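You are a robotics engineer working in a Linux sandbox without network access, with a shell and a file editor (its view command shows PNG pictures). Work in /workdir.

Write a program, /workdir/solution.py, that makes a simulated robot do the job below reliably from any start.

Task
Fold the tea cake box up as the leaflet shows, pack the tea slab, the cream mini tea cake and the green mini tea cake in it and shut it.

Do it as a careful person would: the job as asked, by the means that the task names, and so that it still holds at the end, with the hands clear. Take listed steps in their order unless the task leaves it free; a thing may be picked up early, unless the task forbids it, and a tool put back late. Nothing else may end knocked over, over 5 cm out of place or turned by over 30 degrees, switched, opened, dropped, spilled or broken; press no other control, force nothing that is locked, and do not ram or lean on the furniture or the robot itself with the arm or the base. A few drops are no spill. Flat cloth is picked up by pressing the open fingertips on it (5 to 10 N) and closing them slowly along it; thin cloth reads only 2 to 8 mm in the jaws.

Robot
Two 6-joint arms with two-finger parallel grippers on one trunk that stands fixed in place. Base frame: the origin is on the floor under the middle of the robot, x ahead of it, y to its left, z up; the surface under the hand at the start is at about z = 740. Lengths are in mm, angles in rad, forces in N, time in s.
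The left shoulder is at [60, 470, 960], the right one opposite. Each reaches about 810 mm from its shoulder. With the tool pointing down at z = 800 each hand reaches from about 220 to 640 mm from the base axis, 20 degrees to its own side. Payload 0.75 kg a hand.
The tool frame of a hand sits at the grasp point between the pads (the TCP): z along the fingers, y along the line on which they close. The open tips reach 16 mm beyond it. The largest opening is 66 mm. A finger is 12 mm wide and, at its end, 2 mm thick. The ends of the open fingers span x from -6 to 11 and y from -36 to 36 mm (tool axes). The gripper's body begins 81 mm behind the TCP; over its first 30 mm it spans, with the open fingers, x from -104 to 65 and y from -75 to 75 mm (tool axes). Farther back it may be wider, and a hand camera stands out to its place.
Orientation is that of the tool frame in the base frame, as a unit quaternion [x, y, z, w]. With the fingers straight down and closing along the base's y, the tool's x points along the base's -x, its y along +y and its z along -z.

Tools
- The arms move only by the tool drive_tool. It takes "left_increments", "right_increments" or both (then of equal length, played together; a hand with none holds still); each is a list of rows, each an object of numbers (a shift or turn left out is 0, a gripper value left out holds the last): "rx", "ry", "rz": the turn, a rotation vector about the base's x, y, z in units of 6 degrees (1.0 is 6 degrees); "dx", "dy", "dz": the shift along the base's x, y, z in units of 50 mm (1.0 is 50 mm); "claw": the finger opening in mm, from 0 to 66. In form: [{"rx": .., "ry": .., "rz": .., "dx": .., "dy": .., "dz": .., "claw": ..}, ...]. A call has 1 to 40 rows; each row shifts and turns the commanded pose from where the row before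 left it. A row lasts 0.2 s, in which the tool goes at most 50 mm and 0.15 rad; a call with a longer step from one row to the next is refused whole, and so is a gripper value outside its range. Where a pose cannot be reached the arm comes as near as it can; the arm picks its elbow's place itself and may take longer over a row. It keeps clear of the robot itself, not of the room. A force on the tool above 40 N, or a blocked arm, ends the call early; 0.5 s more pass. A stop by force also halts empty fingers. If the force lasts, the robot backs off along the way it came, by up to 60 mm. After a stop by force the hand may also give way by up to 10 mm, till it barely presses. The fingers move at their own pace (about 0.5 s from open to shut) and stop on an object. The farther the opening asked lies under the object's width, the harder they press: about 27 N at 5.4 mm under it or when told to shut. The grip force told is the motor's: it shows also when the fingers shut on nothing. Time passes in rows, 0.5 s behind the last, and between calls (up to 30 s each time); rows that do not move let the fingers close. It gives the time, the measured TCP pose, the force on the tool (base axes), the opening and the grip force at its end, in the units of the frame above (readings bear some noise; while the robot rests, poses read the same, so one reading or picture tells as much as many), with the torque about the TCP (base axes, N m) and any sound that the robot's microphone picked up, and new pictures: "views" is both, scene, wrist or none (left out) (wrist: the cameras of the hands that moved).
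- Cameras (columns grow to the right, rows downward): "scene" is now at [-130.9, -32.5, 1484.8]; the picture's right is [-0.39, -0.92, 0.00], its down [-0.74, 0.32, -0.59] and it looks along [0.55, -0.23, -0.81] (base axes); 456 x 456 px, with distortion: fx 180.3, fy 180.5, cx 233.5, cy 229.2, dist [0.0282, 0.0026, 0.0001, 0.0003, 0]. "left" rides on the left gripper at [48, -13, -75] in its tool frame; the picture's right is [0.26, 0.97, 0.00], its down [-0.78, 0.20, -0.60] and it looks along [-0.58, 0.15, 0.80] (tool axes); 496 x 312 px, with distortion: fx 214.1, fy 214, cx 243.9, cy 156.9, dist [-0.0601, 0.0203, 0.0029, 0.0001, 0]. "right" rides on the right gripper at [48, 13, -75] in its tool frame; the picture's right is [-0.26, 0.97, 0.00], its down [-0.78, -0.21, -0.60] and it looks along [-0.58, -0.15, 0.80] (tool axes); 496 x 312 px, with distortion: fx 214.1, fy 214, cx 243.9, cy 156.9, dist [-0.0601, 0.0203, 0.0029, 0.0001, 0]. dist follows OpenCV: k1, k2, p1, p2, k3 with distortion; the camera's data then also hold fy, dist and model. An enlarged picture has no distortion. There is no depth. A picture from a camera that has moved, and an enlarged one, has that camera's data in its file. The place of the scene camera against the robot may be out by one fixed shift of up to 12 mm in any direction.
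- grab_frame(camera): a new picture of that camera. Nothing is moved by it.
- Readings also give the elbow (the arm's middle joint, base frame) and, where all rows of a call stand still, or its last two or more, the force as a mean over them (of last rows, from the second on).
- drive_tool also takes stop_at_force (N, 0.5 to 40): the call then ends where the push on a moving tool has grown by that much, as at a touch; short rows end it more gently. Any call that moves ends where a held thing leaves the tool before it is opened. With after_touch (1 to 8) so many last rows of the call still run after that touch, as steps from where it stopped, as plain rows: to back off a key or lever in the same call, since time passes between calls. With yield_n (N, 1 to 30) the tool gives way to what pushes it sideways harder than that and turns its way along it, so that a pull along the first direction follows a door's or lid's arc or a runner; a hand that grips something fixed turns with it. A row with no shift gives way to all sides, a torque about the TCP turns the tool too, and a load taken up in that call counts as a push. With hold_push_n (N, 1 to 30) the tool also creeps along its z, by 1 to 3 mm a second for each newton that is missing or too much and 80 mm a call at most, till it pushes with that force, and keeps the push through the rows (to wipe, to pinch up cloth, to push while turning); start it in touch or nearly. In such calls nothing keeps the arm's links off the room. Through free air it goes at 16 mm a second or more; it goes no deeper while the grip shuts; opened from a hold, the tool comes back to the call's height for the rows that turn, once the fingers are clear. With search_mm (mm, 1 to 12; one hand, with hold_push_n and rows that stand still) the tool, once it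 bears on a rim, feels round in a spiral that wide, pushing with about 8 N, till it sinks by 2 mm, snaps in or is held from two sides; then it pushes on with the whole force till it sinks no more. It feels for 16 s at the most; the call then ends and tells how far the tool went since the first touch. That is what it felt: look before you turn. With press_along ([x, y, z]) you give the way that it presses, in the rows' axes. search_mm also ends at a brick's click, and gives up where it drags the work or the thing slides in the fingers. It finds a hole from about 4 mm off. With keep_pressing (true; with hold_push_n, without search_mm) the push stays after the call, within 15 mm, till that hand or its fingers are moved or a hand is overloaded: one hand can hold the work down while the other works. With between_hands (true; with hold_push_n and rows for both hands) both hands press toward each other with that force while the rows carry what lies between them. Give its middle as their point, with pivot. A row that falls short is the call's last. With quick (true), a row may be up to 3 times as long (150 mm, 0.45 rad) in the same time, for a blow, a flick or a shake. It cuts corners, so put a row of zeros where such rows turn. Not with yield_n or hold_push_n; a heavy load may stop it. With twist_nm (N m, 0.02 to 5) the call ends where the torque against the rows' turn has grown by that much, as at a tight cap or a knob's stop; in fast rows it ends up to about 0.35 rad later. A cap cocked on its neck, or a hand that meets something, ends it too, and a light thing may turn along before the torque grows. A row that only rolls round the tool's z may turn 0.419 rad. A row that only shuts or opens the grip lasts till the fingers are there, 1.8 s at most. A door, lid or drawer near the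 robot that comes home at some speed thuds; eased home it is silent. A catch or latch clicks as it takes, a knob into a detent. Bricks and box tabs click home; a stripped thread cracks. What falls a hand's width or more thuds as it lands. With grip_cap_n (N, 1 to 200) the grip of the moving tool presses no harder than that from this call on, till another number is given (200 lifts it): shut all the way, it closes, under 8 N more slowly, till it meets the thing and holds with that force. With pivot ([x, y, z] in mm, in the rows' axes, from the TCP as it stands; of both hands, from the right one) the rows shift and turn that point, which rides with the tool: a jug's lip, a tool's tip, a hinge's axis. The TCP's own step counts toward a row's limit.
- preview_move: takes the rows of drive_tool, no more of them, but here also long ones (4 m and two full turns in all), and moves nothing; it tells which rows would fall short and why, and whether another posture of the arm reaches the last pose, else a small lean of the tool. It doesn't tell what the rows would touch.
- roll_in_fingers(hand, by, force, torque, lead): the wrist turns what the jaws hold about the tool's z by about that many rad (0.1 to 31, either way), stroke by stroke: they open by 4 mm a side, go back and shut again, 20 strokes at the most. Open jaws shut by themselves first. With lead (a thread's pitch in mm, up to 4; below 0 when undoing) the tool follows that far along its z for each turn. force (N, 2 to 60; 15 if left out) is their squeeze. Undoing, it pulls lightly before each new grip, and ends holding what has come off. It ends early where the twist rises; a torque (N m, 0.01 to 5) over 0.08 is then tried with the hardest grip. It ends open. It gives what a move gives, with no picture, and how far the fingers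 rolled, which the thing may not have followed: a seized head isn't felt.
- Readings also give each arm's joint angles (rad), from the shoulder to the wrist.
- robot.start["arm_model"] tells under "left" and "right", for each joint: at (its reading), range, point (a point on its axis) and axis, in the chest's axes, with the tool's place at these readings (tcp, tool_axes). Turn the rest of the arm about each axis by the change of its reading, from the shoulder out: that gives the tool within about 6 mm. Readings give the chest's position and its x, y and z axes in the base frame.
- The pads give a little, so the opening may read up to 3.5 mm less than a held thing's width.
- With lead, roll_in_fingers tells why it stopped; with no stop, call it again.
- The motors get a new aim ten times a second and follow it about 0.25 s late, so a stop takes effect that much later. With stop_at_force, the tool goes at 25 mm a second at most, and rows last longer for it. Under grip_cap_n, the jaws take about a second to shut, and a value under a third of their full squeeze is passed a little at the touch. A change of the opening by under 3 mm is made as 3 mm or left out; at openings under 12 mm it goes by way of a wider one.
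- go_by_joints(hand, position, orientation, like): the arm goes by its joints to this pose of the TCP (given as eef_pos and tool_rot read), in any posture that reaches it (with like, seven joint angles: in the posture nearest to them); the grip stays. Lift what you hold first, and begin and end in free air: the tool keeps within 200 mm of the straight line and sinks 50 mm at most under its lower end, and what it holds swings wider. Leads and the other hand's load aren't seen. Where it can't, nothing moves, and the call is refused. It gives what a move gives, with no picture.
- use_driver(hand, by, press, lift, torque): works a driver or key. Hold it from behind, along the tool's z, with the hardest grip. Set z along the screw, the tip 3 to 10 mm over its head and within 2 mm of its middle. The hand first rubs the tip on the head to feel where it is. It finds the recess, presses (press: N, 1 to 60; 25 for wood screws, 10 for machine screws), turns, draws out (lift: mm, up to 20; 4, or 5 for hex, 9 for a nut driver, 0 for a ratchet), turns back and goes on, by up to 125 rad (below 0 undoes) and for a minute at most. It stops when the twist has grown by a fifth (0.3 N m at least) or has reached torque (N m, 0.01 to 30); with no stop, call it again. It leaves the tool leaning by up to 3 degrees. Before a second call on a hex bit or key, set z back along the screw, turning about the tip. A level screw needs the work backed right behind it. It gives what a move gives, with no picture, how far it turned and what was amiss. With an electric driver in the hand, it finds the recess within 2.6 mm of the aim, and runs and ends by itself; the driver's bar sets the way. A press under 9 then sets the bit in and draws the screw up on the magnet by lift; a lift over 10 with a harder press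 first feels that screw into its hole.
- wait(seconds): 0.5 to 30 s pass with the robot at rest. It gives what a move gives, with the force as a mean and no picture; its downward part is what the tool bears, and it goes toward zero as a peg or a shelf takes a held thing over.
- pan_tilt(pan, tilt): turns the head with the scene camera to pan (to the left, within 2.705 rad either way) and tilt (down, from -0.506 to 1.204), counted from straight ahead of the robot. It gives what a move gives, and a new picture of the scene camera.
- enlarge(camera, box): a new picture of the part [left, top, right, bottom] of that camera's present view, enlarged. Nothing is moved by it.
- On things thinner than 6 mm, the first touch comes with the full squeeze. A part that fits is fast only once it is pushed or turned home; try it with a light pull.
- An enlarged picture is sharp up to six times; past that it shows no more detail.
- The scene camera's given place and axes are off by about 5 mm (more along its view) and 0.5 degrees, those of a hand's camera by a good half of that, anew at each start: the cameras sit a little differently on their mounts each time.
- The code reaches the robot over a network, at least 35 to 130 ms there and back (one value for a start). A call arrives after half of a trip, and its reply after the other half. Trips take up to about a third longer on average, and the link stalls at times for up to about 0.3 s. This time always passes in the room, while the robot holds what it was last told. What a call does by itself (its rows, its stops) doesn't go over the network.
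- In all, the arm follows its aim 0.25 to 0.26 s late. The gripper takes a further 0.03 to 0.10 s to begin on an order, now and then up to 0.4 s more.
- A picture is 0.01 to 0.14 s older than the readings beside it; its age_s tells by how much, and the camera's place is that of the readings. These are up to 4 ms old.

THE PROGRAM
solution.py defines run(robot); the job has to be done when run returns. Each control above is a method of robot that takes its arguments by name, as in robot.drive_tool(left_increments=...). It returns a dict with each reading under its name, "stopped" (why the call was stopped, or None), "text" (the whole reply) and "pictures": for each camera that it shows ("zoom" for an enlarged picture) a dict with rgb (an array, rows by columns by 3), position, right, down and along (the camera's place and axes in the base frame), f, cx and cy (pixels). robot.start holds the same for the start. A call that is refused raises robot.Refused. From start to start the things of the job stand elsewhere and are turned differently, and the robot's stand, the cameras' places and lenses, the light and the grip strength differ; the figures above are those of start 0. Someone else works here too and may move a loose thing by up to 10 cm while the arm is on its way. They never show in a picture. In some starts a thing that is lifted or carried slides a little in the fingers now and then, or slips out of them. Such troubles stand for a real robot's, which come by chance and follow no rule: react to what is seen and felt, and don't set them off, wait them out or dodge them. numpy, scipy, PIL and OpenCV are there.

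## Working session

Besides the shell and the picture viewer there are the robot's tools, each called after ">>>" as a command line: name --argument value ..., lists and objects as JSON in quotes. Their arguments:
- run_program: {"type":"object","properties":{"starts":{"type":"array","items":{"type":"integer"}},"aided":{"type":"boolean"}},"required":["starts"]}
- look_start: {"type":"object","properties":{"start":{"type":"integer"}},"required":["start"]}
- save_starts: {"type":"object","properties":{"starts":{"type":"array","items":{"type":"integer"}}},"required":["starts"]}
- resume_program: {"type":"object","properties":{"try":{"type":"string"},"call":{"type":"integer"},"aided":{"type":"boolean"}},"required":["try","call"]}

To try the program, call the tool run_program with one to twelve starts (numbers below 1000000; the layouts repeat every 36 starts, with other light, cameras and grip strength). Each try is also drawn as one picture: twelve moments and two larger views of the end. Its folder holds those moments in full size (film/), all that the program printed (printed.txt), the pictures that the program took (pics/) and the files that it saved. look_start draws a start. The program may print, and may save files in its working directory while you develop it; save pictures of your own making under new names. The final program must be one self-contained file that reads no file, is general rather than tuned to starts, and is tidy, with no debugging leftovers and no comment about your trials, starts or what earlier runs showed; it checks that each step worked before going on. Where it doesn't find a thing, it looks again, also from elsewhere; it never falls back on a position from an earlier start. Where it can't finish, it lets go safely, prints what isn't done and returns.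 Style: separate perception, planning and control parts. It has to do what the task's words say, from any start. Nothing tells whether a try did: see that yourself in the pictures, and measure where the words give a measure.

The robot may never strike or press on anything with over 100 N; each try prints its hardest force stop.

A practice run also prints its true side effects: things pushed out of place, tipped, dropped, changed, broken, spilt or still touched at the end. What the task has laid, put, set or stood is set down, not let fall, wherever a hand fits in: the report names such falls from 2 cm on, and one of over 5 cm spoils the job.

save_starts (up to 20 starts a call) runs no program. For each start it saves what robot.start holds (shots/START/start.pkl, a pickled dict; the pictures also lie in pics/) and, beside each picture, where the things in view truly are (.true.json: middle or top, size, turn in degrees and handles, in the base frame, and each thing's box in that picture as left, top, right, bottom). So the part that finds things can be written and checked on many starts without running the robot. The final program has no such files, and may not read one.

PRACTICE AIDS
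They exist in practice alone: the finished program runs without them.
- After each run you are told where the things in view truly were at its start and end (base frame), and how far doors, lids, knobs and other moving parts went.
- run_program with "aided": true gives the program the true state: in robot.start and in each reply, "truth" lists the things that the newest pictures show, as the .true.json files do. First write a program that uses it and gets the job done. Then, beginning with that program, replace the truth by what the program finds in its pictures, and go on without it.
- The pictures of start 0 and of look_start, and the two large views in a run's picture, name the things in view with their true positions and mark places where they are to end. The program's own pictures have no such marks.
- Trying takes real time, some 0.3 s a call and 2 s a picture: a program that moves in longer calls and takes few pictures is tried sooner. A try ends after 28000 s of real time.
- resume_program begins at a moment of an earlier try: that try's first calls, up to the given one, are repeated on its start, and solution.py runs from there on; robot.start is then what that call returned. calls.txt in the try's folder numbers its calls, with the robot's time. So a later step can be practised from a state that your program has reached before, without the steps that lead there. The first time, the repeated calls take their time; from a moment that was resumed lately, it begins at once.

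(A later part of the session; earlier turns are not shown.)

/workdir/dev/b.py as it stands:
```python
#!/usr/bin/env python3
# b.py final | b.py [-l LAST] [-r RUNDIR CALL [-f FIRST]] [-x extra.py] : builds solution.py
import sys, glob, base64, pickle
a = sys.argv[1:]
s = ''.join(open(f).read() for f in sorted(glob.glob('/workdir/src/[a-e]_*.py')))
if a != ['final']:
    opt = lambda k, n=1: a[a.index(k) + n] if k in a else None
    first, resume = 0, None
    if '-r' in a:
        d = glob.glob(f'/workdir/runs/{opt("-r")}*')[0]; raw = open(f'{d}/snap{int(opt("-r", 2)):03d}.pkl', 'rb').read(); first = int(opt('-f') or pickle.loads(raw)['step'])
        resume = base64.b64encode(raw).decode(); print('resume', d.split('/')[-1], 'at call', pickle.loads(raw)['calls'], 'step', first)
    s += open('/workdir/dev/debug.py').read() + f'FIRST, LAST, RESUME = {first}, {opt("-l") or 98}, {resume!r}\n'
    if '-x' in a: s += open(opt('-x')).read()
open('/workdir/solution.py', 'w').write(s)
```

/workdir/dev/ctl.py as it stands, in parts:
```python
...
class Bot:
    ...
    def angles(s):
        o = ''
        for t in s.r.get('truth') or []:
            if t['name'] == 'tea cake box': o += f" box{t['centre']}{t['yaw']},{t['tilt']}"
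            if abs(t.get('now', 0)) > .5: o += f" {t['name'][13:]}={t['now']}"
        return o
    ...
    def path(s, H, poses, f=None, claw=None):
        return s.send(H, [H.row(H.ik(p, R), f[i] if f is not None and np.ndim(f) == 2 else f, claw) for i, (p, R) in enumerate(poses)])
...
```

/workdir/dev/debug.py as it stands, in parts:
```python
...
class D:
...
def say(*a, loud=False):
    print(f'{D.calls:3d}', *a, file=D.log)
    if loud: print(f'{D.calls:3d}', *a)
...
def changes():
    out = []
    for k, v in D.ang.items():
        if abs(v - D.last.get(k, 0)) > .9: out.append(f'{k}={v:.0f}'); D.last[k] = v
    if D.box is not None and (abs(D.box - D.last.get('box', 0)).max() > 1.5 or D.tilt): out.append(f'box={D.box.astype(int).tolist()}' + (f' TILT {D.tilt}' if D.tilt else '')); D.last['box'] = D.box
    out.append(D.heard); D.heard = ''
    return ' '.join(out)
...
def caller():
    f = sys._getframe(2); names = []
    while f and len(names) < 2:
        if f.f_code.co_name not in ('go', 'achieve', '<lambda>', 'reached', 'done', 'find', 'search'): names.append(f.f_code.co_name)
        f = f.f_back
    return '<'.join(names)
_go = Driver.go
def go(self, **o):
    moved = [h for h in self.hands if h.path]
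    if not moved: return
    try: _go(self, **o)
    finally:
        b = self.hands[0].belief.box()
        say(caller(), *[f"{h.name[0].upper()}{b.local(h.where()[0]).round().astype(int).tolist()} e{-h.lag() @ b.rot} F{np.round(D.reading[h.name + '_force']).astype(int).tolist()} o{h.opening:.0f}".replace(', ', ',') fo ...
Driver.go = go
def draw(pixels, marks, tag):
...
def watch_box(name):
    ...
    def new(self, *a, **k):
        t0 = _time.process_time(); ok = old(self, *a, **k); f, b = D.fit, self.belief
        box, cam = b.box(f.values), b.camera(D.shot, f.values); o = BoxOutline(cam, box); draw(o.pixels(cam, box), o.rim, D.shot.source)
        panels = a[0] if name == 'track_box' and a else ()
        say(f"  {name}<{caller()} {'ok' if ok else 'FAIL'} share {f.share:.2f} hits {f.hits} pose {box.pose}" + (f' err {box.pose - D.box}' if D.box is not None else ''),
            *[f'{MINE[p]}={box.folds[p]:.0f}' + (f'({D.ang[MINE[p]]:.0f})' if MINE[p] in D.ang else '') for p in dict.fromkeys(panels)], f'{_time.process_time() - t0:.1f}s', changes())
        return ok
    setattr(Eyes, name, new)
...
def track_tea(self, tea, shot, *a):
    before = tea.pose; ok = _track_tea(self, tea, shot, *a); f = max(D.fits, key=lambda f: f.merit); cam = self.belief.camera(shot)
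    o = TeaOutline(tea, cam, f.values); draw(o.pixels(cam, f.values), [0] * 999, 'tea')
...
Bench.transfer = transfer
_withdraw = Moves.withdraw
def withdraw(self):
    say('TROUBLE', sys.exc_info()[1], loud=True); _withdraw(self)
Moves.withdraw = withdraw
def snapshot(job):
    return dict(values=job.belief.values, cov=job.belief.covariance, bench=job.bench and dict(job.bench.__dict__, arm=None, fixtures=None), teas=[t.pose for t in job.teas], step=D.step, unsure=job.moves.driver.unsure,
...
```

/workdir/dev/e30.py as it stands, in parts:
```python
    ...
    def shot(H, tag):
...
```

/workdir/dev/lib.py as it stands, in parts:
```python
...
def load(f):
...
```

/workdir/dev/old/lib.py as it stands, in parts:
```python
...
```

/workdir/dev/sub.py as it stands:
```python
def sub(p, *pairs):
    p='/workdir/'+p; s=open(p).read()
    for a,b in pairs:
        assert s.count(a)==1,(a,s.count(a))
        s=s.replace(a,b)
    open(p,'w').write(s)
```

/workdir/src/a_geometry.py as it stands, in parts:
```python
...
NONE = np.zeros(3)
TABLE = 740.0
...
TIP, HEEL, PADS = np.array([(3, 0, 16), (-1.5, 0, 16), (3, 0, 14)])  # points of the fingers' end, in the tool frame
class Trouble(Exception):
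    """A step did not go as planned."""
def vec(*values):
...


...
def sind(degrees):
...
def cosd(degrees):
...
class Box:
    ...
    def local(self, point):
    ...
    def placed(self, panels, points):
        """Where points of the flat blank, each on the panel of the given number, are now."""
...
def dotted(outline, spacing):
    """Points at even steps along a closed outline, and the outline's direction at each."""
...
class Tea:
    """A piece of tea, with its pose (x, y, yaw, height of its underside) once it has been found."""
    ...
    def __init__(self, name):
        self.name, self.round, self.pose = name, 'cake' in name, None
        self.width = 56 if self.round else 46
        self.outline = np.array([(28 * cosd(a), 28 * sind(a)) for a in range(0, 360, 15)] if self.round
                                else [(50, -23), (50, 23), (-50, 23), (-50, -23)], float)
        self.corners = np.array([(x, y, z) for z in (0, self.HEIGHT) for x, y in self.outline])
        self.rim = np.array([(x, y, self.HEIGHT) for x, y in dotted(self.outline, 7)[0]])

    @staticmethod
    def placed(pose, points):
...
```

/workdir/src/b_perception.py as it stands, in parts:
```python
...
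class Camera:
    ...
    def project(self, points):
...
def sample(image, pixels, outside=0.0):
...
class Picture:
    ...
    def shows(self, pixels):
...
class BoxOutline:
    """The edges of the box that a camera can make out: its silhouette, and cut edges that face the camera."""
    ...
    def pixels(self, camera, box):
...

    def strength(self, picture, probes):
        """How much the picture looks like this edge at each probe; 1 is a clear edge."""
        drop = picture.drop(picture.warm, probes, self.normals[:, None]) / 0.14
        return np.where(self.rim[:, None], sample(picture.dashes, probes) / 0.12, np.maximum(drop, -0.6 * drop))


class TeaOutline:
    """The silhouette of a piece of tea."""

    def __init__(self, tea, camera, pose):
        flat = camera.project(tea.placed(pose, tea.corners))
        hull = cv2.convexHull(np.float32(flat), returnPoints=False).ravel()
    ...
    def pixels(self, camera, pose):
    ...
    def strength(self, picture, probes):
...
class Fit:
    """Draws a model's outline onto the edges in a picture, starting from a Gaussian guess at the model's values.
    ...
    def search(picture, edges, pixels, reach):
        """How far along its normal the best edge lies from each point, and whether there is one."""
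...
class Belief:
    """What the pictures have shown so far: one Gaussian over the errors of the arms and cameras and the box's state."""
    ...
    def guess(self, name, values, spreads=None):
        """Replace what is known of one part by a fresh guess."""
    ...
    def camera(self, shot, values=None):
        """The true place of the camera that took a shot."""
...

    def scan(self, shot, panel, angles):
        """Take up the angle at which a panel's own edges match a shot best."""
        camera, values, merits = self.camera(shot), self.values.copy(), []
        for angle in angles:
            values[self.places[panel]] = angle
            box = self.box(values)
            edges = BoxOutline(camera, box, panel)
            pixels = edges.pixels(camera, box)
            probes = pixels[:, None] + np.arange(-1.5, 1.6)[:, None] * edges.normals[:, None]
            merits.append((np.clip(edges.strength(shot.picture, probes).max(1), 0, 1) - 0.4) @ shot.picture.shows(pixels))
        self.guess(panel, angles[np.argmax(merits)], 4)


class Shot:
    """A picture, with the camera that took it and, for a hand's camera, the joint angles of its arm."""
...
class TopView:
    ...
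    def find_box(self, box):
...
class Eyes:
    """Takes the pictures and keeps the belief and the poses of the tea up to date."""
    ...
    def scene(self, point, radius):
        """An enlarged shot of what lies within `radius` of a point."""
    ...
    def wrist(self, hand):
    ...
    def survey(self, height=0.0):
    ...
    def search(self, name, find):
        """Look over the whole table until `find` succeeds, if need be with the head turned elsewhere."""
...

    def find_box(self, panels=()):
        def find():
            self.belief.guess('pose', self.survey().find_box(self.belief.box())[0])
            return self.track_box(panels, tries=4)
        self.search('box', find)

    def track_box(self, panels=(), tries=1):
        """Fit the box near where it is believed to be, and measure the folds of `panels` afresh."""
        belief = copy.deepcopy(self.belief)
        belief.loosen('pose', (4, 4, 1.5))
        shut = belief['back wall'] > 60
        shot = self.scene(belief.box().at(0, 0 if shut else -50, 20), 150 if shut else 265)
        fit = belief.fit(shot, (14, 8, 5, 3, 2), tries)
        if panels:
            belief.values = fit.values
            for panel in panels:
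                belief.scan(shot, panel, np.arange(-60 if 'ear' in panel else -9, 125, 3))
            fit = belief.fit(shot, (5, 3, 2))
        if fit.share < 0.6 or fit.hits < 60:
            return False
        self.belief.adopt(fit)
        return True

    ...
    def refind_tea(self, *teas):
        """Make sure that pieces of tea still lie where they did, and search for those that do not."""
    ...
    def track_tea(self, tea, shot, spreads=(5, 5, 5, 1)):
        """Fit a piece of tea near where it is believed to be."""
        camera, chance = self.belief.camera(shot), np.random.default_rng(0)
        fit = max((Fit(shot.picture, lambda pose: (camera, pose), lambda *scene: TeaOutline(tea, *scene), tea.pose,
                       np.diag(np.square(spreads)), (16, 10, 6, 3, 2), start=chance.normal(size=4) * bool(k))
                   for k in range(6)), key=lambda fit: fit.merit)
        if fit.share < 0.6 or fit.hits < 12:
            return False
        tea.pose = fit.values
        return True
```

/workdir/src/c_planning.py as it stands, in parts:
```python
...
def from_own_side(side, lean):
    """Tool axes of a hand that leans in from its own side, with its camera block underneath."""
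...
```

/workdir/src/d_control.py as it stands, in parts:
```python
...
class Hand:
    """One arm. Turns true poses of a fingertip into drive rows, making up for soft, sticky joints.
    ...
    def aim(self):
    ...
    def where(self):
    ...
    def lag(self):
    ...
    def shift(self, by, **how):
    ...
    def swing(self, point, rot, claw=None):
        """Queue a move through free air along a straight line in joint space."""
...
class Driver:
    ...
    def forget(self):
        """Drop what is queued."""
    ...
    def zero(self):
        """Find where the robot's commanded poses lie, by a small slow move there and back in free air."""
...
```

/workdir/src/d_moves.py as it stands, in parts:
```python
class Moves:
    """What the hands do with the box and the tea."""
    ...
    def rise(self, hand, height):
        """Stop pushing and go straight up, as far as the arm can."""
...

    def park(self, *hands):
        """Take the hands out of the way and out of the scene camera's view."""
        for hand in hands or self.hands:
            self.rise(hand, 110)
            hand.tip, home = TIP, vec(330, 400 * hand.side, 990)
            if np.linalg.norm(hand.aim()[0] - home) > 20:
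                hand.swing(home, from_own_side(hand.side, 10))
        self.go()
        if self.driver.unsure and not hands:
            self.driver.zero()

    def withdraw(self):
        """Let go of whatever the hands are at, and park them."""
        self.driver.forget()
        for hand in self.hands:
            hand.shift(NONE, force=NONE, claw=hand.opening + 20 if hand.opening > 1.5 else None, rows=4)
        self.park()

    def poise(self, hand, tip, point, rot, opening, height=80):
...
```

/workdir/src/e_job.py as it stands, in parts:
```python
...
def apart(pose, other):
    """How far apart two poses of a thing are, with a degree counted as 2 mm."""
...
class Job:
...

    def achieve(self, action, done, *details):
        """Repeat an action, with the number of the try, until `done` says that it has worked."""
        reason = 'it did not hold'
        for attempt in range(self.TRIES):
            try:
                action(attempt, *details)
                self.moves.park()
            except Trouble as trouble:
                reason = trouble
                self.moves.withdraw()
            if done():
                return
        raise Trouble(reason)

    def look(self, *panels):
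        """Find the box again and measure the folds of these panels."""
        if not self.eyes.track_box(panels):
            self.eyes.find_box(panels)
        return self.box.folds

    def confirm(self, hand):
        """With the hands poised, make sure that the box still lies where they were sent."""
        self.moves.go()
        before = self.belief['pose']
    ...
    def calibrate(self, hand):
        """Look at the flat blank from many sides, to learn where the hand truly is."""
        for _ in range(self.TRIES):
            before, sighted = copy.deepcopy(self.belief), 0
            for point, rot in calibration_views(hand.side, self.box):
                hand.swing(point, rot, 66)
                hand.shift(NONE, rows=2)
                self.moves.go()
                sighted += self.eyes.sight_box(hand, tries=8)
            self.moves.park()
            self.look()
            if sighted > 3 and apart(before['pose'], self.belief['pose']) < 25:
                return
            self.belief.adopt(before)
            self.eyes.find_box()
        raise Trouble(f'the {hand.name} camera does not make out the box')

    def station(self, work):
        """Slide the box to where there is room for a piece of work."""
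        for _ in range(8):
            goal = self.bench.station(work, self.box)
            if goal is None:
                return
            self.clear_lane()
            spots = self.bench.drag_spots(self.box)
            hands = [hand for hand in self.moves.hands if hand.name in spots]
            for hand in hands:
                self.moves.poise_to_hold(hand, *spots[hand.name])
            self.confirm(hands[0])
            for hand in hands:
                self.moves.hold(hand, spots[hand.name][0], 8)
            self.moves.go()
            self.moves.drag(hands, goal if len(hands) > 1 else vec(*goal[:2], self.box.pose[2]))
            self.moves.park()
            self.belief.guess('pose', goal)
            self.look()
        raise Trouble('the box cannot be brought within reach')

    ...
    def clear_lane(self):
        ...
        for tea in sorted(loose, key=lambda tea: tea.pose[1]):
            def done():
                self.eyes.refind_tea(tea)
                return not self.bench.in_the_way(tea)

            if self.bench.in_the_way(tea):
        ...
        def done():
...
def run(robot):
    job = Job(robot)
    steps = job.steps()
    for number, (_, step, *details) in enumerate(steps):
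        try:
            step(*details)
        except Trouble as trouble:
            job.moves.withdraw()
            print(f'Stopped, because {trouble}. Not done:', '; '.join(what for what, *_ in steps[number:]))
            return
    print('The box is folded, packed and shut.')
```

```bash
cd /workdir && ls runs/049_start5/pics/*.png | xargs -n1 basename | tr '\n' ' '; grep -n enlarge runs/049_start5/calls.txt | tr '\n' ';'; python3 - <<'EOF'
import json,glob
for f in sorted(glob.glob('/workdir/shots/5/pics/*scene.true.json')):
    for t in json.load(open(f)) if isinstance(json.load(open(f)),list) else json.load(open(f)).get('things',[]):
        if 'tea' in t['name'] and 'box' not in t['name']: print(t)
EOF
```

```text
000_left.png 000_right.png 000_scene.png 001_scene.png 006_zoom.png 007_zoom.png 010_left.png 012_left.png 015_left.png 017_left.png 020_left.png 023_left.png 026_zoom.png 029_right.png 031_right.png 034_right.png 036_right.png 039_right.png 042_right.png 045_zoom.png 046_zoom.png 047_zoom.png 048_zoom.png 049_zoom.png 050_scene.png 051_zoom.png 052_zoom.png 053_zoom.png 054_scene.png 055_scene.png 056_zoom.png 057_zoom.png 058_scene.png 059_zoom.png 060_zoom.png 061_zoom.png 062_zoom.png 066_right.png 073_right.png 079_zoom.png 082_zoom.png 087_zoom.png 089_zoom.png 092_left.png 098_zoom.png 5:5 9.2 s enlarge;6:6 10.3 s enlarge;20:20 51.2 s enlarge;34:34 89.7 s enlarge;35:35 90.2 s enlarge;36:36 90.6 s enlarge;37:37 90.8 s enlarge;38:38 91.1 s enlarge;40:40 92.7 s enlarge;41:41 92.9 s enlarge;42:42 93.2 s enlarge;45:45 96.0 s enlarge;46:46 96.2 s enlarge;48:48 97.8 s enlarge;49:49 98.2 s enlarge;50:50 98.5 s enlarge;51:51 98.7 s enlarge;65:65 123.1 s enlarge;67:67 126.9 s enlarge;71:71 138.5 s enlarge;73:73 143.2 s enlarge;80:80 161.5 s enlarge;{'name':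 'tea slab', 'centre': [381.0, -268.0, 750.0], 'size': [100.0, 46.0, 20.0], 'yaw': 155.0, 'tilt': 0, 'foot_top_z': [740.0, 760.0], 'box': [264, 186, 278, 208]}
{'name': 'mini tea cake', 'centre': [490.0, -294.0, 750.0], 'size': [56.0, 56.0, 21.0], 'yaw': -36.0, 'tilt': 0, 'foot_top_z': [740.0, 761.0], 'box': [265, 172, 277, 183]}
{'name': 'mini tea cake', 'centre': [350.0, -437.0, 750.0], 'size': [56.0, 56.0, 21.0], 'yaw': 154.0, 'tilt': 0, 'foot_top_z': [740.0, 761.0], 'box': [303, 191, 317, 203]}
```

```bash
cd /workdir && cat > /tmp/t1.py <<'EOF'
exec(open('/workdir/dev/lib.py').read())
s=pickle.load(open('runs/049_start5/step01.pkl','rb')); b=Belief(); b.values=s['values']; b.covariance=s['cov']
ims=[]
for f,name,pose in (('061_zoom','cream cake',(492.4,-295.6,0,740)),('062_zoom','green cake',(352.4,-438.6,0,740)),('060_zoom','tea slab',(382.8,-269.7,-25,740))):
    p=load('runs/049_start5/pics/'+f); shot=Shot(p,'scene'); cam=b.camera(shot); t=Tea(name)
    u=cam.project(t.placed(pose,t.corners)); c=u.mean(0).astype(int); k=4; h=60 if t.round else 90; k=480/(2*h)
    im=cv2.resize(p['rgb'][c[1]-h:c[1]+h,c[0]-h:c[0]+h,::-1],None,fx=k,fy=k,interpolation=cv2.INTER_CUBIC)
    for v in u: cv2.circle(im,tuple(np.round((v-c+h+.5)*k-.5).astype(int).tolist()),2,(255,0,0),-1)
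    ims.append(im); print(p['rgb'].shape)
cv2.imwrite('/tmp/a.png',np.hstack(ims))
EOF
python3 /tmp/t1.py
```

```text
(456, 456, 3)
(456, 456, 3)
(456, 456, 3)
```

View /tmp/a.png

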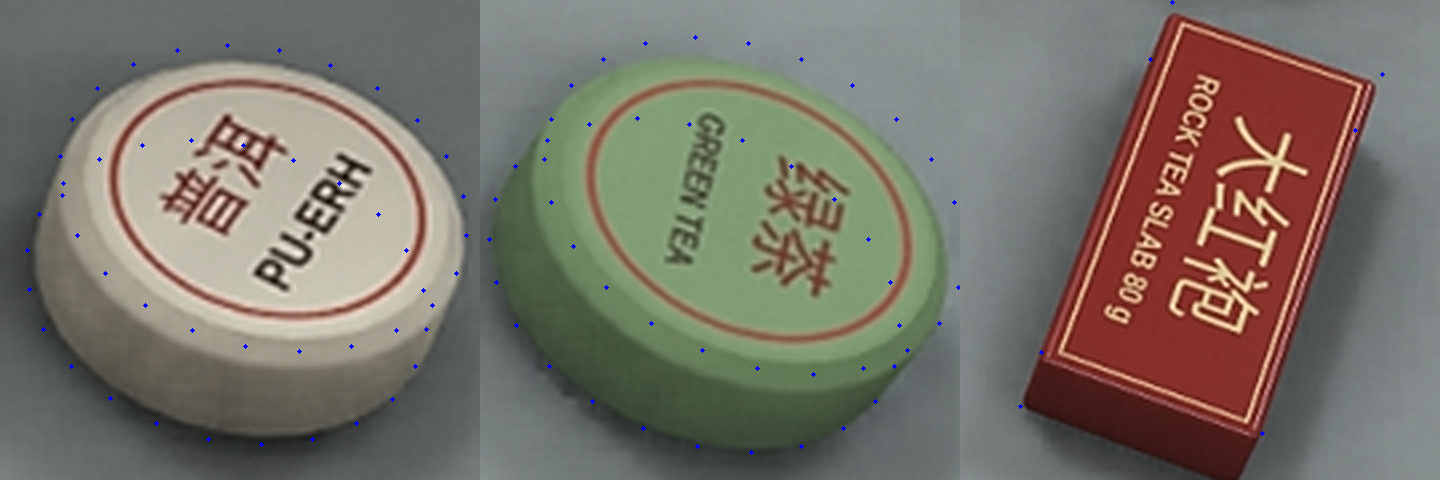

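```bash
cd /workdir && python3 - <<'EOF'
import sys; sys.path.insert(0,'dev')
from sub import sub
sub('src/a_geometry.py',("""        self.outline = np.array([(28 * cosd(a), 28 * sind(a)) for a in range(0, 360, 15)] if self.round
                                else [(50, -23), (50, 23), (-50, 23), (-50, -23)], float)
        self.corners = np.array([(x, y, z) for z in (0, self.HEIGHT) for x, y in self.outline])
        self.rim = np.array([(x, y, self.HEIGHT) for x, y in dotted(self.outline, 7)[0]])
""","""        outline = np.array([(28 * cosd(a), 28 * sind(a)) for a in range(0, 360, 15)] if self.round
                           else [(49.7, -22.7), (49.7, 22.7), (-49.7, 22.7), (-49.7, -22.7)])
        profile = ((0.94, 0), (1, 2.5), (1, 16.5), (0.87, 21)) if self.round else ((1, 0.3), (1, 19.5))
        self.corners = np.array([(x, y, z) for scale, z in profile for x, y in outline * scale])
        self.rim = np.array([(x, y, self.HEIGHT) for x, y in dotted(outline, 7)[0]])
"""))
EOF
cat > /tmp/t1.py <<'EOF'
exec(open('/workdir/dev/lib.py').read())
s=pickle.load(open('runs/049_start5/step01.pkl','rb')); b=Belief(); b.values=s['values']; b.covariance=s['cov']
ims=[]; e=Eyes.__new__(Eyes); e.belief=b; rng=np.random.default_rng(1)
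_F=Fit.__init__; fits=[]
def F(self,*a,**k): _F(self,*a,**k); fits.append(self)
Fit.__init__=F
for f,name,pose in (('061_zoom','cream cake',(492.4,-295.6,0,740)),('062_zoom','green cake',(352.4,-438.6,0,740)),('060_zoom','tea slab',(382.8,-269.7,-25,740)),('079_zoom','tea slab',(372.8,-306.7,0,740))):
    p=load('runs/049_start5/pics/'+f); shot=Shot(p,'scene'); cam=b.camera(shot); t=Tea(name)
    for k in range(6):
        t.pose=vec(*pose)+rng.normal(size=4)*vec(4,4,4,0); fits.clear(); ok=e.track_tea(t,shot); g=max(fits,key=lambda f:f.merit)
        print(name,ok,g.values-pose,f'{g.share:.2f}',np.round([f.share for f in fits],2)*100)
    o=TeaOutline(t,cam,g.values); u=o.pixels(cam,g.values); c=u.mean(0).astype(int); h=60 if t.round else 100; k=400/(2*h)
    im=cv2.resize(p['rgb'][c[1]-h:c[1]+h,c[0]-h:c[0]+h,::-1],None,fx=k,fy=k,interpolation=cv2.INTER_CUBIC)
    for v in u: cv2.circle(im,tuple(np.round((v-c+h+.5)*k-.5).astype(int).tolist()),1,(255,0,0),-1)
    ims.append(im)
cv2.imwrite('/tmp/a.png',np.hstack(ims))
EOF
python3 /tmp/t1.py
```

```text
cream cake True [-0.7 -0.2  2.1  0.2] 0.87 [87. 87. 87. 87. 87. 87.]
cream cake True [-0.7 -0.3 -2.4  0.1] 0.87 [87. 87. 87. 87. 87. 87.]
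cream cake True [-0.7 -0.3  1.3  0.1] 0.87 [87. 87. 87. 87. 87. 87.]
cream cake True [-0.9 -0.3 -2.3  0.3] 0.87 [87. 87. 87. 87. 87. 87.]
cream cake True [-0.8 -0.3 -3.3  0.2] 0.87 [87. 87. 87. 87. 87. 87.]
cream cake True [-0.8 -0.3  5.   0.1] 0.85 [85. 85. 85. 85. 85. 85.]
green cake True [-1.1  0.9 -0.9  0.2] 1.00 [ 31.  30.  11.  13.  30. 100.]
green cake True [-1.   0.8  8.5  0.1] 1.00 [100. 100. 100. 100. 100. 100.]
green cake True [-1.2  1.   2.8  0.3] 1.00 [100. 100. 100. 100. 100.  31.]
green cake True [-1.   0.7  0.7 -0. ] 1.00 [100. 100.  31.  30. 100. 100.]
green cake True [-1.1  0.8 -0.6  0.1] 1.00 [100. 100.  33.  30. 100. 100.]
green cake True [-1.   0.8 -0.1  0.1] 1.00 [100. 100. 100. 100. 100. 100.]
tea slab True [-0.9  0.4  0.   0. ] 1.00 [100. 100. 100. 100. 100. 100.]
tea slab True [-0.8  0.4  0.  -0.1] 1.00 [100. 100. 100. 100. 100. 100.]
tea slab True [-0.8  0.4  0.  -0.1] 1.00 [100. 100. 100. 100. 100. 100.]
tea slab True [-0.9  0.4  0.   0. ] 1.00 [100. 100. 100. 100. 100. 100.]
tea slab True [-0.8  0.4  0.  -0. ] 1.00 [100. 100. 100. 100. 100. 100.]
tea slab True [-1.   0.5  0.   0.2] 1.00 [100. 100. 100. 100. 100. 100.]
tea slab True [-0.4  0.4 -0.3 -0.6] 1.00 [100. 100. 100. 100. 100. 100.]
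tea slab True [-0.3  0.3 -0.3 -0.8] 1.00 [100. 100.  47.  39. 100. 100.]
tea slab True [-0.3  0.3 -0.3 -0.8] 1.00 [100. 100. 100. 100. 100. 100.]
tea slab True [-0.3  0.3 -0.3 -0.8] 1.00 [100. 100. 100. 100. 100. 100.]
tea slab True [-0.3  0.3 -0.3 -0.8] 1.00 [100. 100. 100. 100. 100. 100.]
tea slab True [-0.3  0.3 -0.2 -0.7] 1.00 [100. 100. 100. 100. 100. 100.]
```

```bash
cd /workdir && python3 - <<'EOF'
import sys; sys.path.insert(0,'dev')
from sub import sub
sub('src/b_perception.py',
("""    def strength(self, picture, probes):
        \"\"\"How much the picture looks like this edge at each probe; 1 is a clear edge.\"\"\"
        drop = picture.drop(picture.warm, probes, self.normals[:, None]) / 0.14
        return np.where(self.rim[:, None], sample(picture.dashes, probes) / 0.12, np.maximum(drop, -0.6 * drop))
""","""    def strength(self, picture, probes):
        \"\"\"How much the picture looks like this edge at each probe; 1 is a clear edge.\"\"\"
        drop = picture.drop(picture.warm, probes, self.normals[:, None]) / 0.14
        return np.where(self.rim[:, None], sample(picture.dashes, probes) / 0.12, np.maximum(drop, -0.6 * drop))

    def support(self, picture, camera, box, reach):
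        \"\"\"Grows with each point that has an edge within `reach` pixels, and falls with each that has none.\"\"\"
        pixels = self.pixels(camera, box)
        probes = pixels[:, None] + np.arange(-reach, reach + 0.1)[:, None] * self.normals[:, None]
        return (np.clip(self.strength(picture, probes).max(1), 0, 1) - 0.4) @ picture.shows(pixels)
"""),
("""    def scan(self, shot, panel, angles):
        \"\"\"Take up the angle at which a panel's own edges match a shot best.\"\"\"
        camera, values, merits = self.camera(shot), self.values.copy(), []
        for angle in angles:
            values[self.places[panel]] = angle
            box = self.box(values)
            edges = BoxOutline(camera, box, panel)
            pixels = edges.pixels(camera, box)
            probes = pixels[:, None] + np.arange(-1.5, 1.6)[:, None] * edges.normals[:, None]
            merits.append((np.clip(edges.strength(shot.picture, probes).max(1), 0, 1) - 0.4) @ shot.picture.shows(pixels))
        self.guess(panel, angles[np.argmax(merits)], 4)
""","""    def scan(self, shots, panel, angles):
        \"\"\"Take up the angle at which a panel's own edges match some shots best.\"\"\"
        views = [(shot.picture, self.camera(shot), 1.5 if shot.source == 'scene' else 3) for shot in shots]
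        values, merits = self.values.copy(), []
        for angle in angles:
            values[self.places[panel]] = angle
            box = self.box(values)
            merits.append(sum(BoxOutline(camera, box, panel).support(picture, camera, box, reach)
                              for picture, camera, reach in views))
        self.guess(panel, angles[np.argmax(merits)], 4)
"""),
("""    def find_box(self, panels=()):
        def find():
            self.belief.guess('pose', self.survey().find_box(self.belief.box())[0])
            return self.track_box(panels, tries=4)
        self.search('box', find)

    def track_box(self, panels=(), tries=1):
        \"\"\"Fit the box near where it is believed to be, and measure the folds of `panels` afresh.\"\"\"
""","""    def find_box(self, panels=(), close_ups=()):
        def find():
            self.belief.guess('pose', self.survey().find_box(self.belief.box())[0])
            return self.track_box(panels, close_ups, tries=4)
        self.search('box', find)

    def track_box(self, panels=(), close_ups=(), tries=1):
        \"\"\"Fit the box near where it is believed to be, and measure the folds of `panels` afresh.
        From one side alone a standing panel can look like a flat one; close-ups tell them apart.\"\"\"
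"""),
("belief.scan(shot, panel,","belief.scan([shot, *close_ups], panel,"),
("""                   for k in range(6)), key""","""                   for k in range(10)), key"""),
)
sub('src/d_moves.py',
("""    def park(self, *hands):
        \"\"\"Take the hands out of the way and out of the scene camera's view.\"\"\"
        for hand in hands or self.hands:
            self.rise(hand, 110)
            hand.tip, home = TIP, vec(330, 400 * hand.side, 990)
            if np.linalg.norm(hand.aim()[0] - home) > 20:
                hand.swing(home, from_own_side(hand.side, 10))
        self.go()
        if self.driver.unsure and not hands:
            self.driver.zero()

    def withdraw(self):
        \"\"\"Let go of whatever the hands are at, and park them.\"\"\"
        self.driver.forget()
        for hand in self.hands:
            hand.shift(NONE, force=NONE, claw=hand.opening + 20 if hand.opening > 1.5 else None, rows=4)
        self.park()
""","""    def lift_clear(self):
        for hand in self.hands:
            self.rise(hand, 110)
        self.go()

    def park(self, *hands):
        \"\"\"Take the hands out of the way and out of the scene camera's view.\"\"\"
        for hand in hands or self.hands:
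            self.rise(hand, 110)
            hand.tip, home = TIP, vec(330, 400 * hand.side, 990)
            if np.linalg.norm(hand.aim()[0] - home) > 20:
                hand.swing(home, from_own_side(hand.side, 10))
        self.go()
        if self.driver.unsure and not hands:
            self.driver.zero()

    def let_go(self):
        \"\"\"Give up the move in hand: stop pushing, and open the jaws if they may be on something.\"\"\"
        self.driver.forget()
        for hand in self.hands:
            hand.shift(NONE, force=NONE, claw=hand.opening + 20 if hand.opening > 1.5 else None, rows=4)
"""))
sub('src/e_job.py',
("""    def achieve(self, action, done, *details):
        \"\"\"Repeat an action, with the number of the try, until `done` says that it has worked.\"\"\"
        reason = 'it did not hold'
        for attempt in range(self.TRIES):
            try:
                action(attempt, *details)
                self.moves.park()
            except Trouble as trouble:
                reason = trouble
                self.moves.withdraw()
            if done():
                return
        raise Trouble(reason)

    def look(self, *panels):
        \"\"\"Find the box again and measure the folds of these panels.\"\"\"
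        if not self.eyes.track_box(panels):
            self.eyes.find_box(panels)
        return self.box.folds
""","""    def achieve(self, action, done, *details):
        \"\"\"Repeat an action, with the number of the try, until `done` says that it has worked.\"\"\"
        reason = 'it did not hold'
        for attempt in range(self.TRIES):
            try:
                action(attempt, *details)
                self.moves.lift_clear()
            except Trouble as trouble:
                reason = trouble
                self.moves.let_go()
                self.moves.lift_clear()
            if done():
                return
        raise Trouble(reason)

    def look(self, *panels):
        \"\"\"Park the hands, find the box again and measure the folds of these panels.\"\"\"
        close_ups = [self.eyes.wrist(hand) for hand in self.moves.hands if panels and hand.aim()[0][2] < TABLE + 200]
        self.moves.park()
        if not self.eyes.track_box(panels, close_ups):
            self.eyes.find_box(panels, close_ups)
        return self.box.folds
"""),
("""            self.moves.park()
            self.look()
            if sighted""","""            self.look()
            if sighted"""),
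("""            self.moves.park()
            self.belief.guess('pose', goal)
""","""            self.belief.guess('pose', goal)
"""),
("""            def done():
                self.eyes.refind_tea(tea)
                return not""","""            def done():
                self.look()
                self.eyes.refind_tea(tea)
                return not"""),
("""            job.moves.withdraw()
""","""            job.moves.let_go()
            job.moves.park()
"""))
sub('dev/debug.py',("""_withdraw = Moves.withdraw
def withdraw(self):
    say('TROUBLE', sys.exc_info()[1], loud=True); _withdraw(self)
Moves.withdraw = withdraw
""","""_withdraw = Moves.let_go
def withdraw(self):
    say('TROUBLE', sys.exc_info()[1], loud=True); _withdraw(self)
Moves.let_go = withdraw
"""),
("""    if not moved: return
""","""    if not moved: return
    if caller().split('<')[0] in ('park', 'lift_clear', 'zero', 'settle', 'calibrate'): return _go(self, **o)
"""),
("""        say(f"  {name}<{caller()} {'ok' if ok else 'FAIL'} share {f.share:.2f} hits {f.hits} pose {box.pose}" + (f' err {box.pose - D.box}' if D.box is not None else ''),""",
"""        if not (ok and 'calibrate' in caller() and f.share > .9): say(f"  {name[0]}<{caller().split('<')[0]} {'' if ok else 'FAIL '}{f.share:.2f}/{f.hits} {box.pose}" + (f' err {box.pose - D.box}' if D.box is not None else ''),"""),
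(""" f'{_time.process_time() - t0:.1f}s', changes())
        return ok""",""" changes())
        return ok"""),
("""        say(caller(), *[f"{h.name[0].upper()}{b.local(h.where()[0]).round().astype(int).tolist()} e{-h.lag() @ b.rot} F""","""        say(caller().split('<')[0], *[f"{h.name[0].upper()}{b.local(h.where()[0]).round().astype(int).tolist()} e{np.round(-h.lag() @ b.rot).astype(int).tolist()} F"""))
EOF
cat > /tmp/x1.py <<'EOF'
_to = Hand.to
def to(self, *a, **k):
    _to(self, *a, **k)
    if sys._getframe(1).f_code.co_name == 'pry': D.job.moves.go()
Hand.to = to
EOF
python3 dev/b.py -l 2
```

```text
(no output)
```

>>> run_program --starts '[5,0,4]' --aided true

```text
start 5: the program ran to its end; ended at 233 s after 105 calls; force stops 0; side effects: none; picture: runs/050_start5/film.png
truly, at the start (base frame, mm): tea cake box middle [394.0, 104.0, 741.0], turned 177.0 degrees; tea slab middle [381.0, -268.0, 750.0], turned 155.0 degrees; tea cake box inside top [393.0, 102.0, 743.0], turned 177.0 degrees; mini tea cake middle [490.0, -294.0, 750.0], turned -36.0 degrees; mini tea cake middle [350.0, -437.0, 750.0], turned 154.0 degrees; tea cake box back wall middle [389.0, 12.0, 741.0], turned to -0.0 degrees (shut 90.0, open 0.0); tea cake box right back ear middle [268.0, 19.0, 741.0], turned to 0.0 degrees (shut 90.0, open 0.0); tea cake box right side middle [272.0, 110.0, 741.0], turned to 0.0 degrees (shut 90.0, open 0.0); tea cake box lid middle [385.0, -74.0, 741.0], turned to -0.0 degrees (shut 90.0, open 0.0); tea cake box right lid wing middle [274.0, -71.0, 741.0], turned to 0.0 degrees (shut 90.0, open 0.0); tea cake box front wall middle [398.0, 196.0, 741.0], turned to -0.0 degrees (shut 90.0, open 0.0); tea cake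 box right front ear middle [277.0, 202.0, 741.0], turned to -0.0 degrees (shut 90.0, open 0.0); tea cake box left back ear middle [510.0, 7.0, 741.0], turned to 0.0 degrees (shut 90.0, open 0.0); tea cake box left side middle [515.0, 98.0, 741.0], turned to 0.0 degrees (shut 90.0, open 0.0); tea cake box wall top middle [400.0, 224.0, 741.0], turned to -0.0 degrees (shut 90.0, open 0.0); tea cake box left lid wing middle [495.0, -83.0, 741.0], turned to 0.0 degrees (shut 90.0, open 0.0)
truly, at the end (base frame, mm): tea cake box middle [414.0, 58.0, 742.0], turned 180.0 degrees; tea slab middle [340.0, -304.0, 750.0], turned -180.0 degrees; tea cake box inside top [414.0, 56.0, 743.0], turned 180.0 degrees; mini tea cake middle [490.0, -294.0, 750.0], turned -36.0 degrees; mini tea cake middle [350.0, -437.0, 750.0], turned 154.0 degrees; tea cake box lid flap middle [413.0, -202.0, 742.0], turned to 0.1 degrees (shut 90.0, open 0.0); tea cake box inner wall middle [414.0, 206.0, 742.0], turned to 0.0 degrees (shut 90.0, open 0.0); tea cake box right front ear middle [298.0, 146.0, 764.0], turned to -33.4 degrees (shut 90.0, open 0.0); tea cake box wall top middle [414.0, 178.0, 742.0], turned to 0.0 degrees (shut 90.0, open 0.0); leaflet middle [643.0, 285.0, 873.0], turned -82.0 degrees; tea cake box front wall middle [414.0, 150.0, 742.0], turned to 0.0 degrees (shut 90.0, open 0.0); tea cake box right lid wing middle [303.0, -123.0, 742.0], turned to 0.2 degrees (shut 90.0, open 0.0); tea cake box lid middle [413.0, -120.0, 742.0], turned to -0.0 degrees (shut 90.0, open 0.0); tea cake box left front ear middle [523.0, 149.0, 764.0], turned to -12.8 degrees (shut 90.0, open 0.0); tea cake box right side middle [314.0, 58.0, 766.0], turned to 81.6 degrees (shut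 90.0, open 0.0); blue sample tube middle [428.0, -760.0, 803.0], turned -90.0 degrees
truly, parts that move: tea cake box back wall turns from 90 (shut) to 0 (open) degrees: -0 at the start, -0 to 0.2 on the way, 0 at the end; tea cake box right back ear turns from 90 (shut) to 0 (open) degrees: 0 at the start, -40.5 to 0.1 on the way, -33 at the end; tea cake box right side turns from 90 (shut) to 0 (open) degrees: 0 at the start, 0 to 151.2 on the way, 81.6 at the end; tea cake box lid turns from 90 (shut) to 0 (open) degrees: -0 at the start, -0 to -0 on the way, -0 at the end; tea cake box right lid wing turns from 90 (shut) to 0 (open) degrees: 0 at the start, 0 to 0.2 on the way, 0.2 at the end; tea cake box front wall turns from 90 (shut) to 0 (open) degrees: -0 at the start, -0 to -0 on the way, 0 at the end; tea cake box right front ear turns from 90 (shut) to 0 (open) degrees: -0 at the start, -40.6 to 0.2 on the way, -33.4 at the end; tea cake box left back ear turns from 90 (shut) to 0 (open) degrees: 0 at the start, -25 to 0.1 on the way, -12.8 at the end
 39 bench 232 564 box [396.1 102.5  -3.1]
The box is folded, packed and shut.
105 end t=233 fw=0 top=0 inn=0 bw=0 lid=0 flap=0 FS=79 Ffe=-12 Fbe=-12 Fw=0 NS=81 Nfe=-33 Nbe=-33 Nw=0

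start 0: the program ran to its end; ended at 268 s after 106 calls; force stops 0; side effects: none; picture: runs/050_start0/film.png
truly, at the start (base frame, mm): tea cake box middle [318.0, 72.0, 741.0], turned 180.0 degrees; tea slab middle [495.0, -240.0, 750.0], turned -43.0 degrees; tea cake box inside top [318.0, 70.0, 743.0], turned 180.0 degrees; mini tea cake middle [328.0, -299.0, 750.0], turned 177.0 degrees; mini tea cake middle [514.0, -337.0, 750.0], turned 97.0 degrees; tea cake box back wall middle [318.0, -20.0, 741.0], turned to -0.0 degrees (shut 90.0, open 0.0); tea cake box front wall middle [319.0, 164.0, 741.0], turned to -0.0 degrees (shut 90.0, open 0.0); tea cake box left side middle [440.0, 72.0, 741.0], turned to 0.0 degrees (shut 90.0, open 0.0); tea cake box lid flap middle [318.0, -188.0, 741.0], turned to 0.0 degrees (shut 90.0, open 0.0); tea cake box wall top middle [319.0, 192.0, 741.0], turned to -0.0 degrees (shut 90.0, open 0.0); tea cake box left lid wing middle [429.0, -109.0, 741.0], turned to 0.0 degrees (shut 90.0, open 0.0); tea cake box left back ear middle [440.0, -19.0, 741.0], turned to 0.0 degrees (shut 90.0, open 0.0); tea cake box right side middle [197.0, 72.0, 741.0], turned to -0.0 degrees (shut 90.0, open 0.0); tea cake box left front ear middle [440.0, 164.0, 741.0], turned to -0.0 degrees (shut 90.0, open 0.0); leaflet middle [681.0, -150.0, 873.0], turned 90.0 degrees; tea cake box inner wall middle [319.0, 220.0, 741.0], turned to -0.0 degrees (shut 90.0, open 0.0)
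truly, at the end (base frame, mm): tea cake box middle [410.0, 63.0, 742.0], turned -179.0 degrees; tea slab middle [398.0, -402.0, 750.0], turned -179.0 degrees; tea cake box inside top [410.0, 62.0, 743.0], turned -179.0 degrees; mini tea cake middle [328.0, -299.0, 750.0], turned 177.0 degrees; mini tea cake middle [514.0, -337.0, 750.0], turned 97.0 degrees; tea cake box inner wall middle [407.0, 211.0, 742.0], turned to 0.0 degrees (shut 90.0, open 0.0); tea cake box lid flap middle [414.0, -197.0, 742.0], turned to 0.2 degrees (shut 90.0, open 0.0); tea cake box right front ear middle [291.0, 149.0, 764.0], turned to -35.0 degrees (shut 90.0, open 0.0); tea cake box wall top middle [407.0, 183.0, 742.0], turned to -0.0 degrees (shut 90.0, open 0.0); tea cake box front wall middle [408.0, 155.0, 742.0], turned to 0.0 degrees (shut 90.0, open 0.0); tea cake box right lid wing middle [302.0, -120.0, 742.0], turned to 0.2 degrees (shut 90.0, open 0.0); blue sample tube middle [428.0, -710.0, 803.0], turned -90.0 degrees; tea cake box lid middle [413.0, -115.0, 742.0], turned to -0.0 degrees (shut 90.0, open 0.0); tea cake box left front ear middle [518.0, 157.0, 764.0], turned to -15.3 degrees (shut 90.0, open 0.0); tea cake box right side middle [310.0, 62.0, 766.0], turned to 82.1 degrees (shut 90.0, open 0.0); leaflet middle [713.0, 333.0, 873.0], turned -93.0 degrees
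truly, parts that move: tea cake box back wall turns from 90 (shut) to 0 (open) degrees: -0 at the start, -0 to 0.2 on the way, 0 at the end; tea cake box front wall turns from 90 (shut) to 0 (open) degrees: -0 at the start, -0 to 0.1 on the way, 0 at the end; tea cake box left side turns from 90 (shut) to 0 (open) degrees: 0 at the start, 0 to 147.8 on the way, 76.2 at the end; tea cake box lid flap turns from 90 (shut) to 0 (open) degrees: 0 at the start, 0 to 0.2 on the way, 0.2 at the end; tea cake box wall top turns from 90 (shut) to 0 (open) degrees: -0 at the start, -0 to -0 on the way, -0 at the end; tea cake box left lid wing turns from 90 (shut) to 0 (open) degrees: 0 at the start, 0 to 0.2 on the way, 0.2 at the end; tea cake box left back ear turns from 90 (shut) to 0 (open) degrees: 0 at the start, -28.2 to 0.1 on the way, -15.3 at the end; tea cake box right side turns from 90 (shut) to 0 (open) degrees: -0 at the start, -0 to 159.9 on the way, 82.1 at the end
 39 bench 230 596 box [322.7  67.2  -0.8]
The box is folded, packed and shut.
106 end t=268 fw=0 top=0 inn=0 bw=0 lid=0 flap=0 FS=78 Ffe=-15 Fbe=-15 Fw=0 NS=81 Nfe=-35 Nbe=-33 Nw=0

start 4: the program ran to its end; ended at 319 s after 143 calls; force stops 0; side effects: none; picture: runs/050_start4/film.png
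truly, at the start (base frame, mm): tea cake box middle [359.0, 79.0, 741.0], turned -150.0 degrees; tea slab middle [457.0, -324.0, 750.0], turned -74.0 degrees; tea cake box inside top [360.0, 78.0, 743.0], turned -150.0 degrees; mini tea cake middle [359.0, -229.0, 750.0], turned 10.0 degrees; mini tea cake middle [323.0, -350.0, 750.0], turned 165.0 degrees; tea cake box back wall middle [405.0, 0.0, 741.0], turned to -0.0 degrees (shut 90.0, open 0.0); tea cake box right back ear middle [300.0, -61.0, 741.0], turned to 0.0 degrees (shut 90.0, open 0.0); tea cake box right side middle [254.0, 18.0, 741.0], turned to 0.0 degrees (shut 90.0, open 0.0); tea cake box lid middle [449.0, -75.0, 741.0], turned to -0.0 degrees (shut 90.0, open 0.0); tea cake box right lid wing middle [355.0, -133.0, 741.0], turned to 0.0 degrees (shut 90.0, open 0.0); tea cake box front wall middle [313.0, 158.0, 741.0], turned to -0.0 degrees (shut 90.0, open 0.0); tea cake box left back ear middle [510.0, 62.0, 741.0], turned to 0.0 degrees (shut 90.0, open 0.0); tea cake box left side middle [464.0, 141.0, 741.0], turned to 0.0 degrees (shut 90.0, open 0.0); tea cake box right front ear middle [207.0, 98.0, 741.0], turned to -0.0 degrees (shut 90.0, open 0.0); tea cake box wall top middle [298.0, 183.0, 741.0], turned to -0.0 degrees (shut 90.0, open 0.0); tea cake box left lid wing middle [546.0, -21.0, 741.0], turned to 0.0 degrees (shut 90.0, open 0.0)
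truly, at the end (base frame, mm): tea cake box middle [414.0, 56.0, 741.0], turned -177.0 degrees; tea slab middle [457.0, -324.0, 750.0], turned -74.0 degrees; tea cake box inside top [415.0, 55.0, 743.0], turned -177.0 degrees; mini tea cake middle [349.0, -456.0, 750.0], turned 10.0 degrees; mini tea cake middle [323.0, -350.0, 750.0], turned 165.0 degrees; tea cake box inner wall middle [406.0, 204.0, 742.0], turned to -0.0 degrees (shut 90.0, open 0.0); tea cake box lid flap middle [429.0, -204.0, 742.0], turned to 0.2 degrees (shut 90.0, open 0.0); tea cake box wall top middle [408.0, 176.0, 742.0], turned to -0.0 degrees (shut 90.0, open 0.0); tea cake box right front ear middle [293.0, 137.0, 764.0], turned to -35.3 degrees (shut 90.0, open 0.0); tea cake box front wall middle [409.0, 148.0, 742.0], turned to 0.1 degrees (shut 90.0, open 0.0); blue sample tube middle [428.0, -710.0, 803.0], turned -90.0 degrees; tea cake box right lid wing middle [314.0, -131.0, 742.0], turned to 0.3 degrees (shut 90.0, open 0.0); leaflet middle [675.0, 321.0, 873.0], turned -83.0 degrees; tea cake box left front ear middle [520.0, 154.0, 764.0], turned to -17.7 degrees (shut 90.0, open 0.0); tea cake box lid middle [425.0, -122.0, 742.0], turned to -0.0 degrees (shut 90.0, open 0.0); tea cake box right side middle [315.0, 51.0, 766.0], turned to 82.6 degrees (shut 90.0, open 0.0)
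truly, parts that move: tea cake box back wall turns from 90 (shut) to 0 (open) degrees: -0 at the start, -0 to 0.2 on the way, 0 at the end; tea cake box right back ear turns from 90 (shut) to 0 (open) degrees: 0 at the start, -67.6 to 0.2 on the way, -32.5 at the end; tea cake box right side turns from 90 (shut) to 0 (open) degrees: 0 at the start, 0 to 159.9 on the way, 82.6 at the end; tea cake box lid turns from 90 (shut) to 0 (open) degrees: -0 at the start, -0.1 to -0 on the way, -0 at the end; tea cake box right lid wing turns from 90 (shut) to 0 (open) degrees: 0 at the start, 0 to 0.3 on the way, 0.3 at the end; tea cake box front wall turns from 90 (shut) to 0 (open) degrees: -0 at the start, -0 to 0.1 on the way, 0.1 at the end; tea cake box left back ear turns from 90 (shut) to 0 (open) degrees: 0 at the start, -29.7 to 0.2 on the way, -17.7 at the end; tea cake box left side turns from 90 (shut) to 0 (open) degrees: 0 at the start, 0 to 148.2 on the way, 76.4 at the end
 39 bench 230 576 box [353.3  79.8  30.3]
The box is folded, packed and shut.
143 end t=319 fw=0 top=0 inn=0 bw=0 lid=0 flap=0 FS=78 Ffe=-17 Fbe=-18 Fw=0 NS=82 Nfe=-35 Nbe=-32 Nw=0
```

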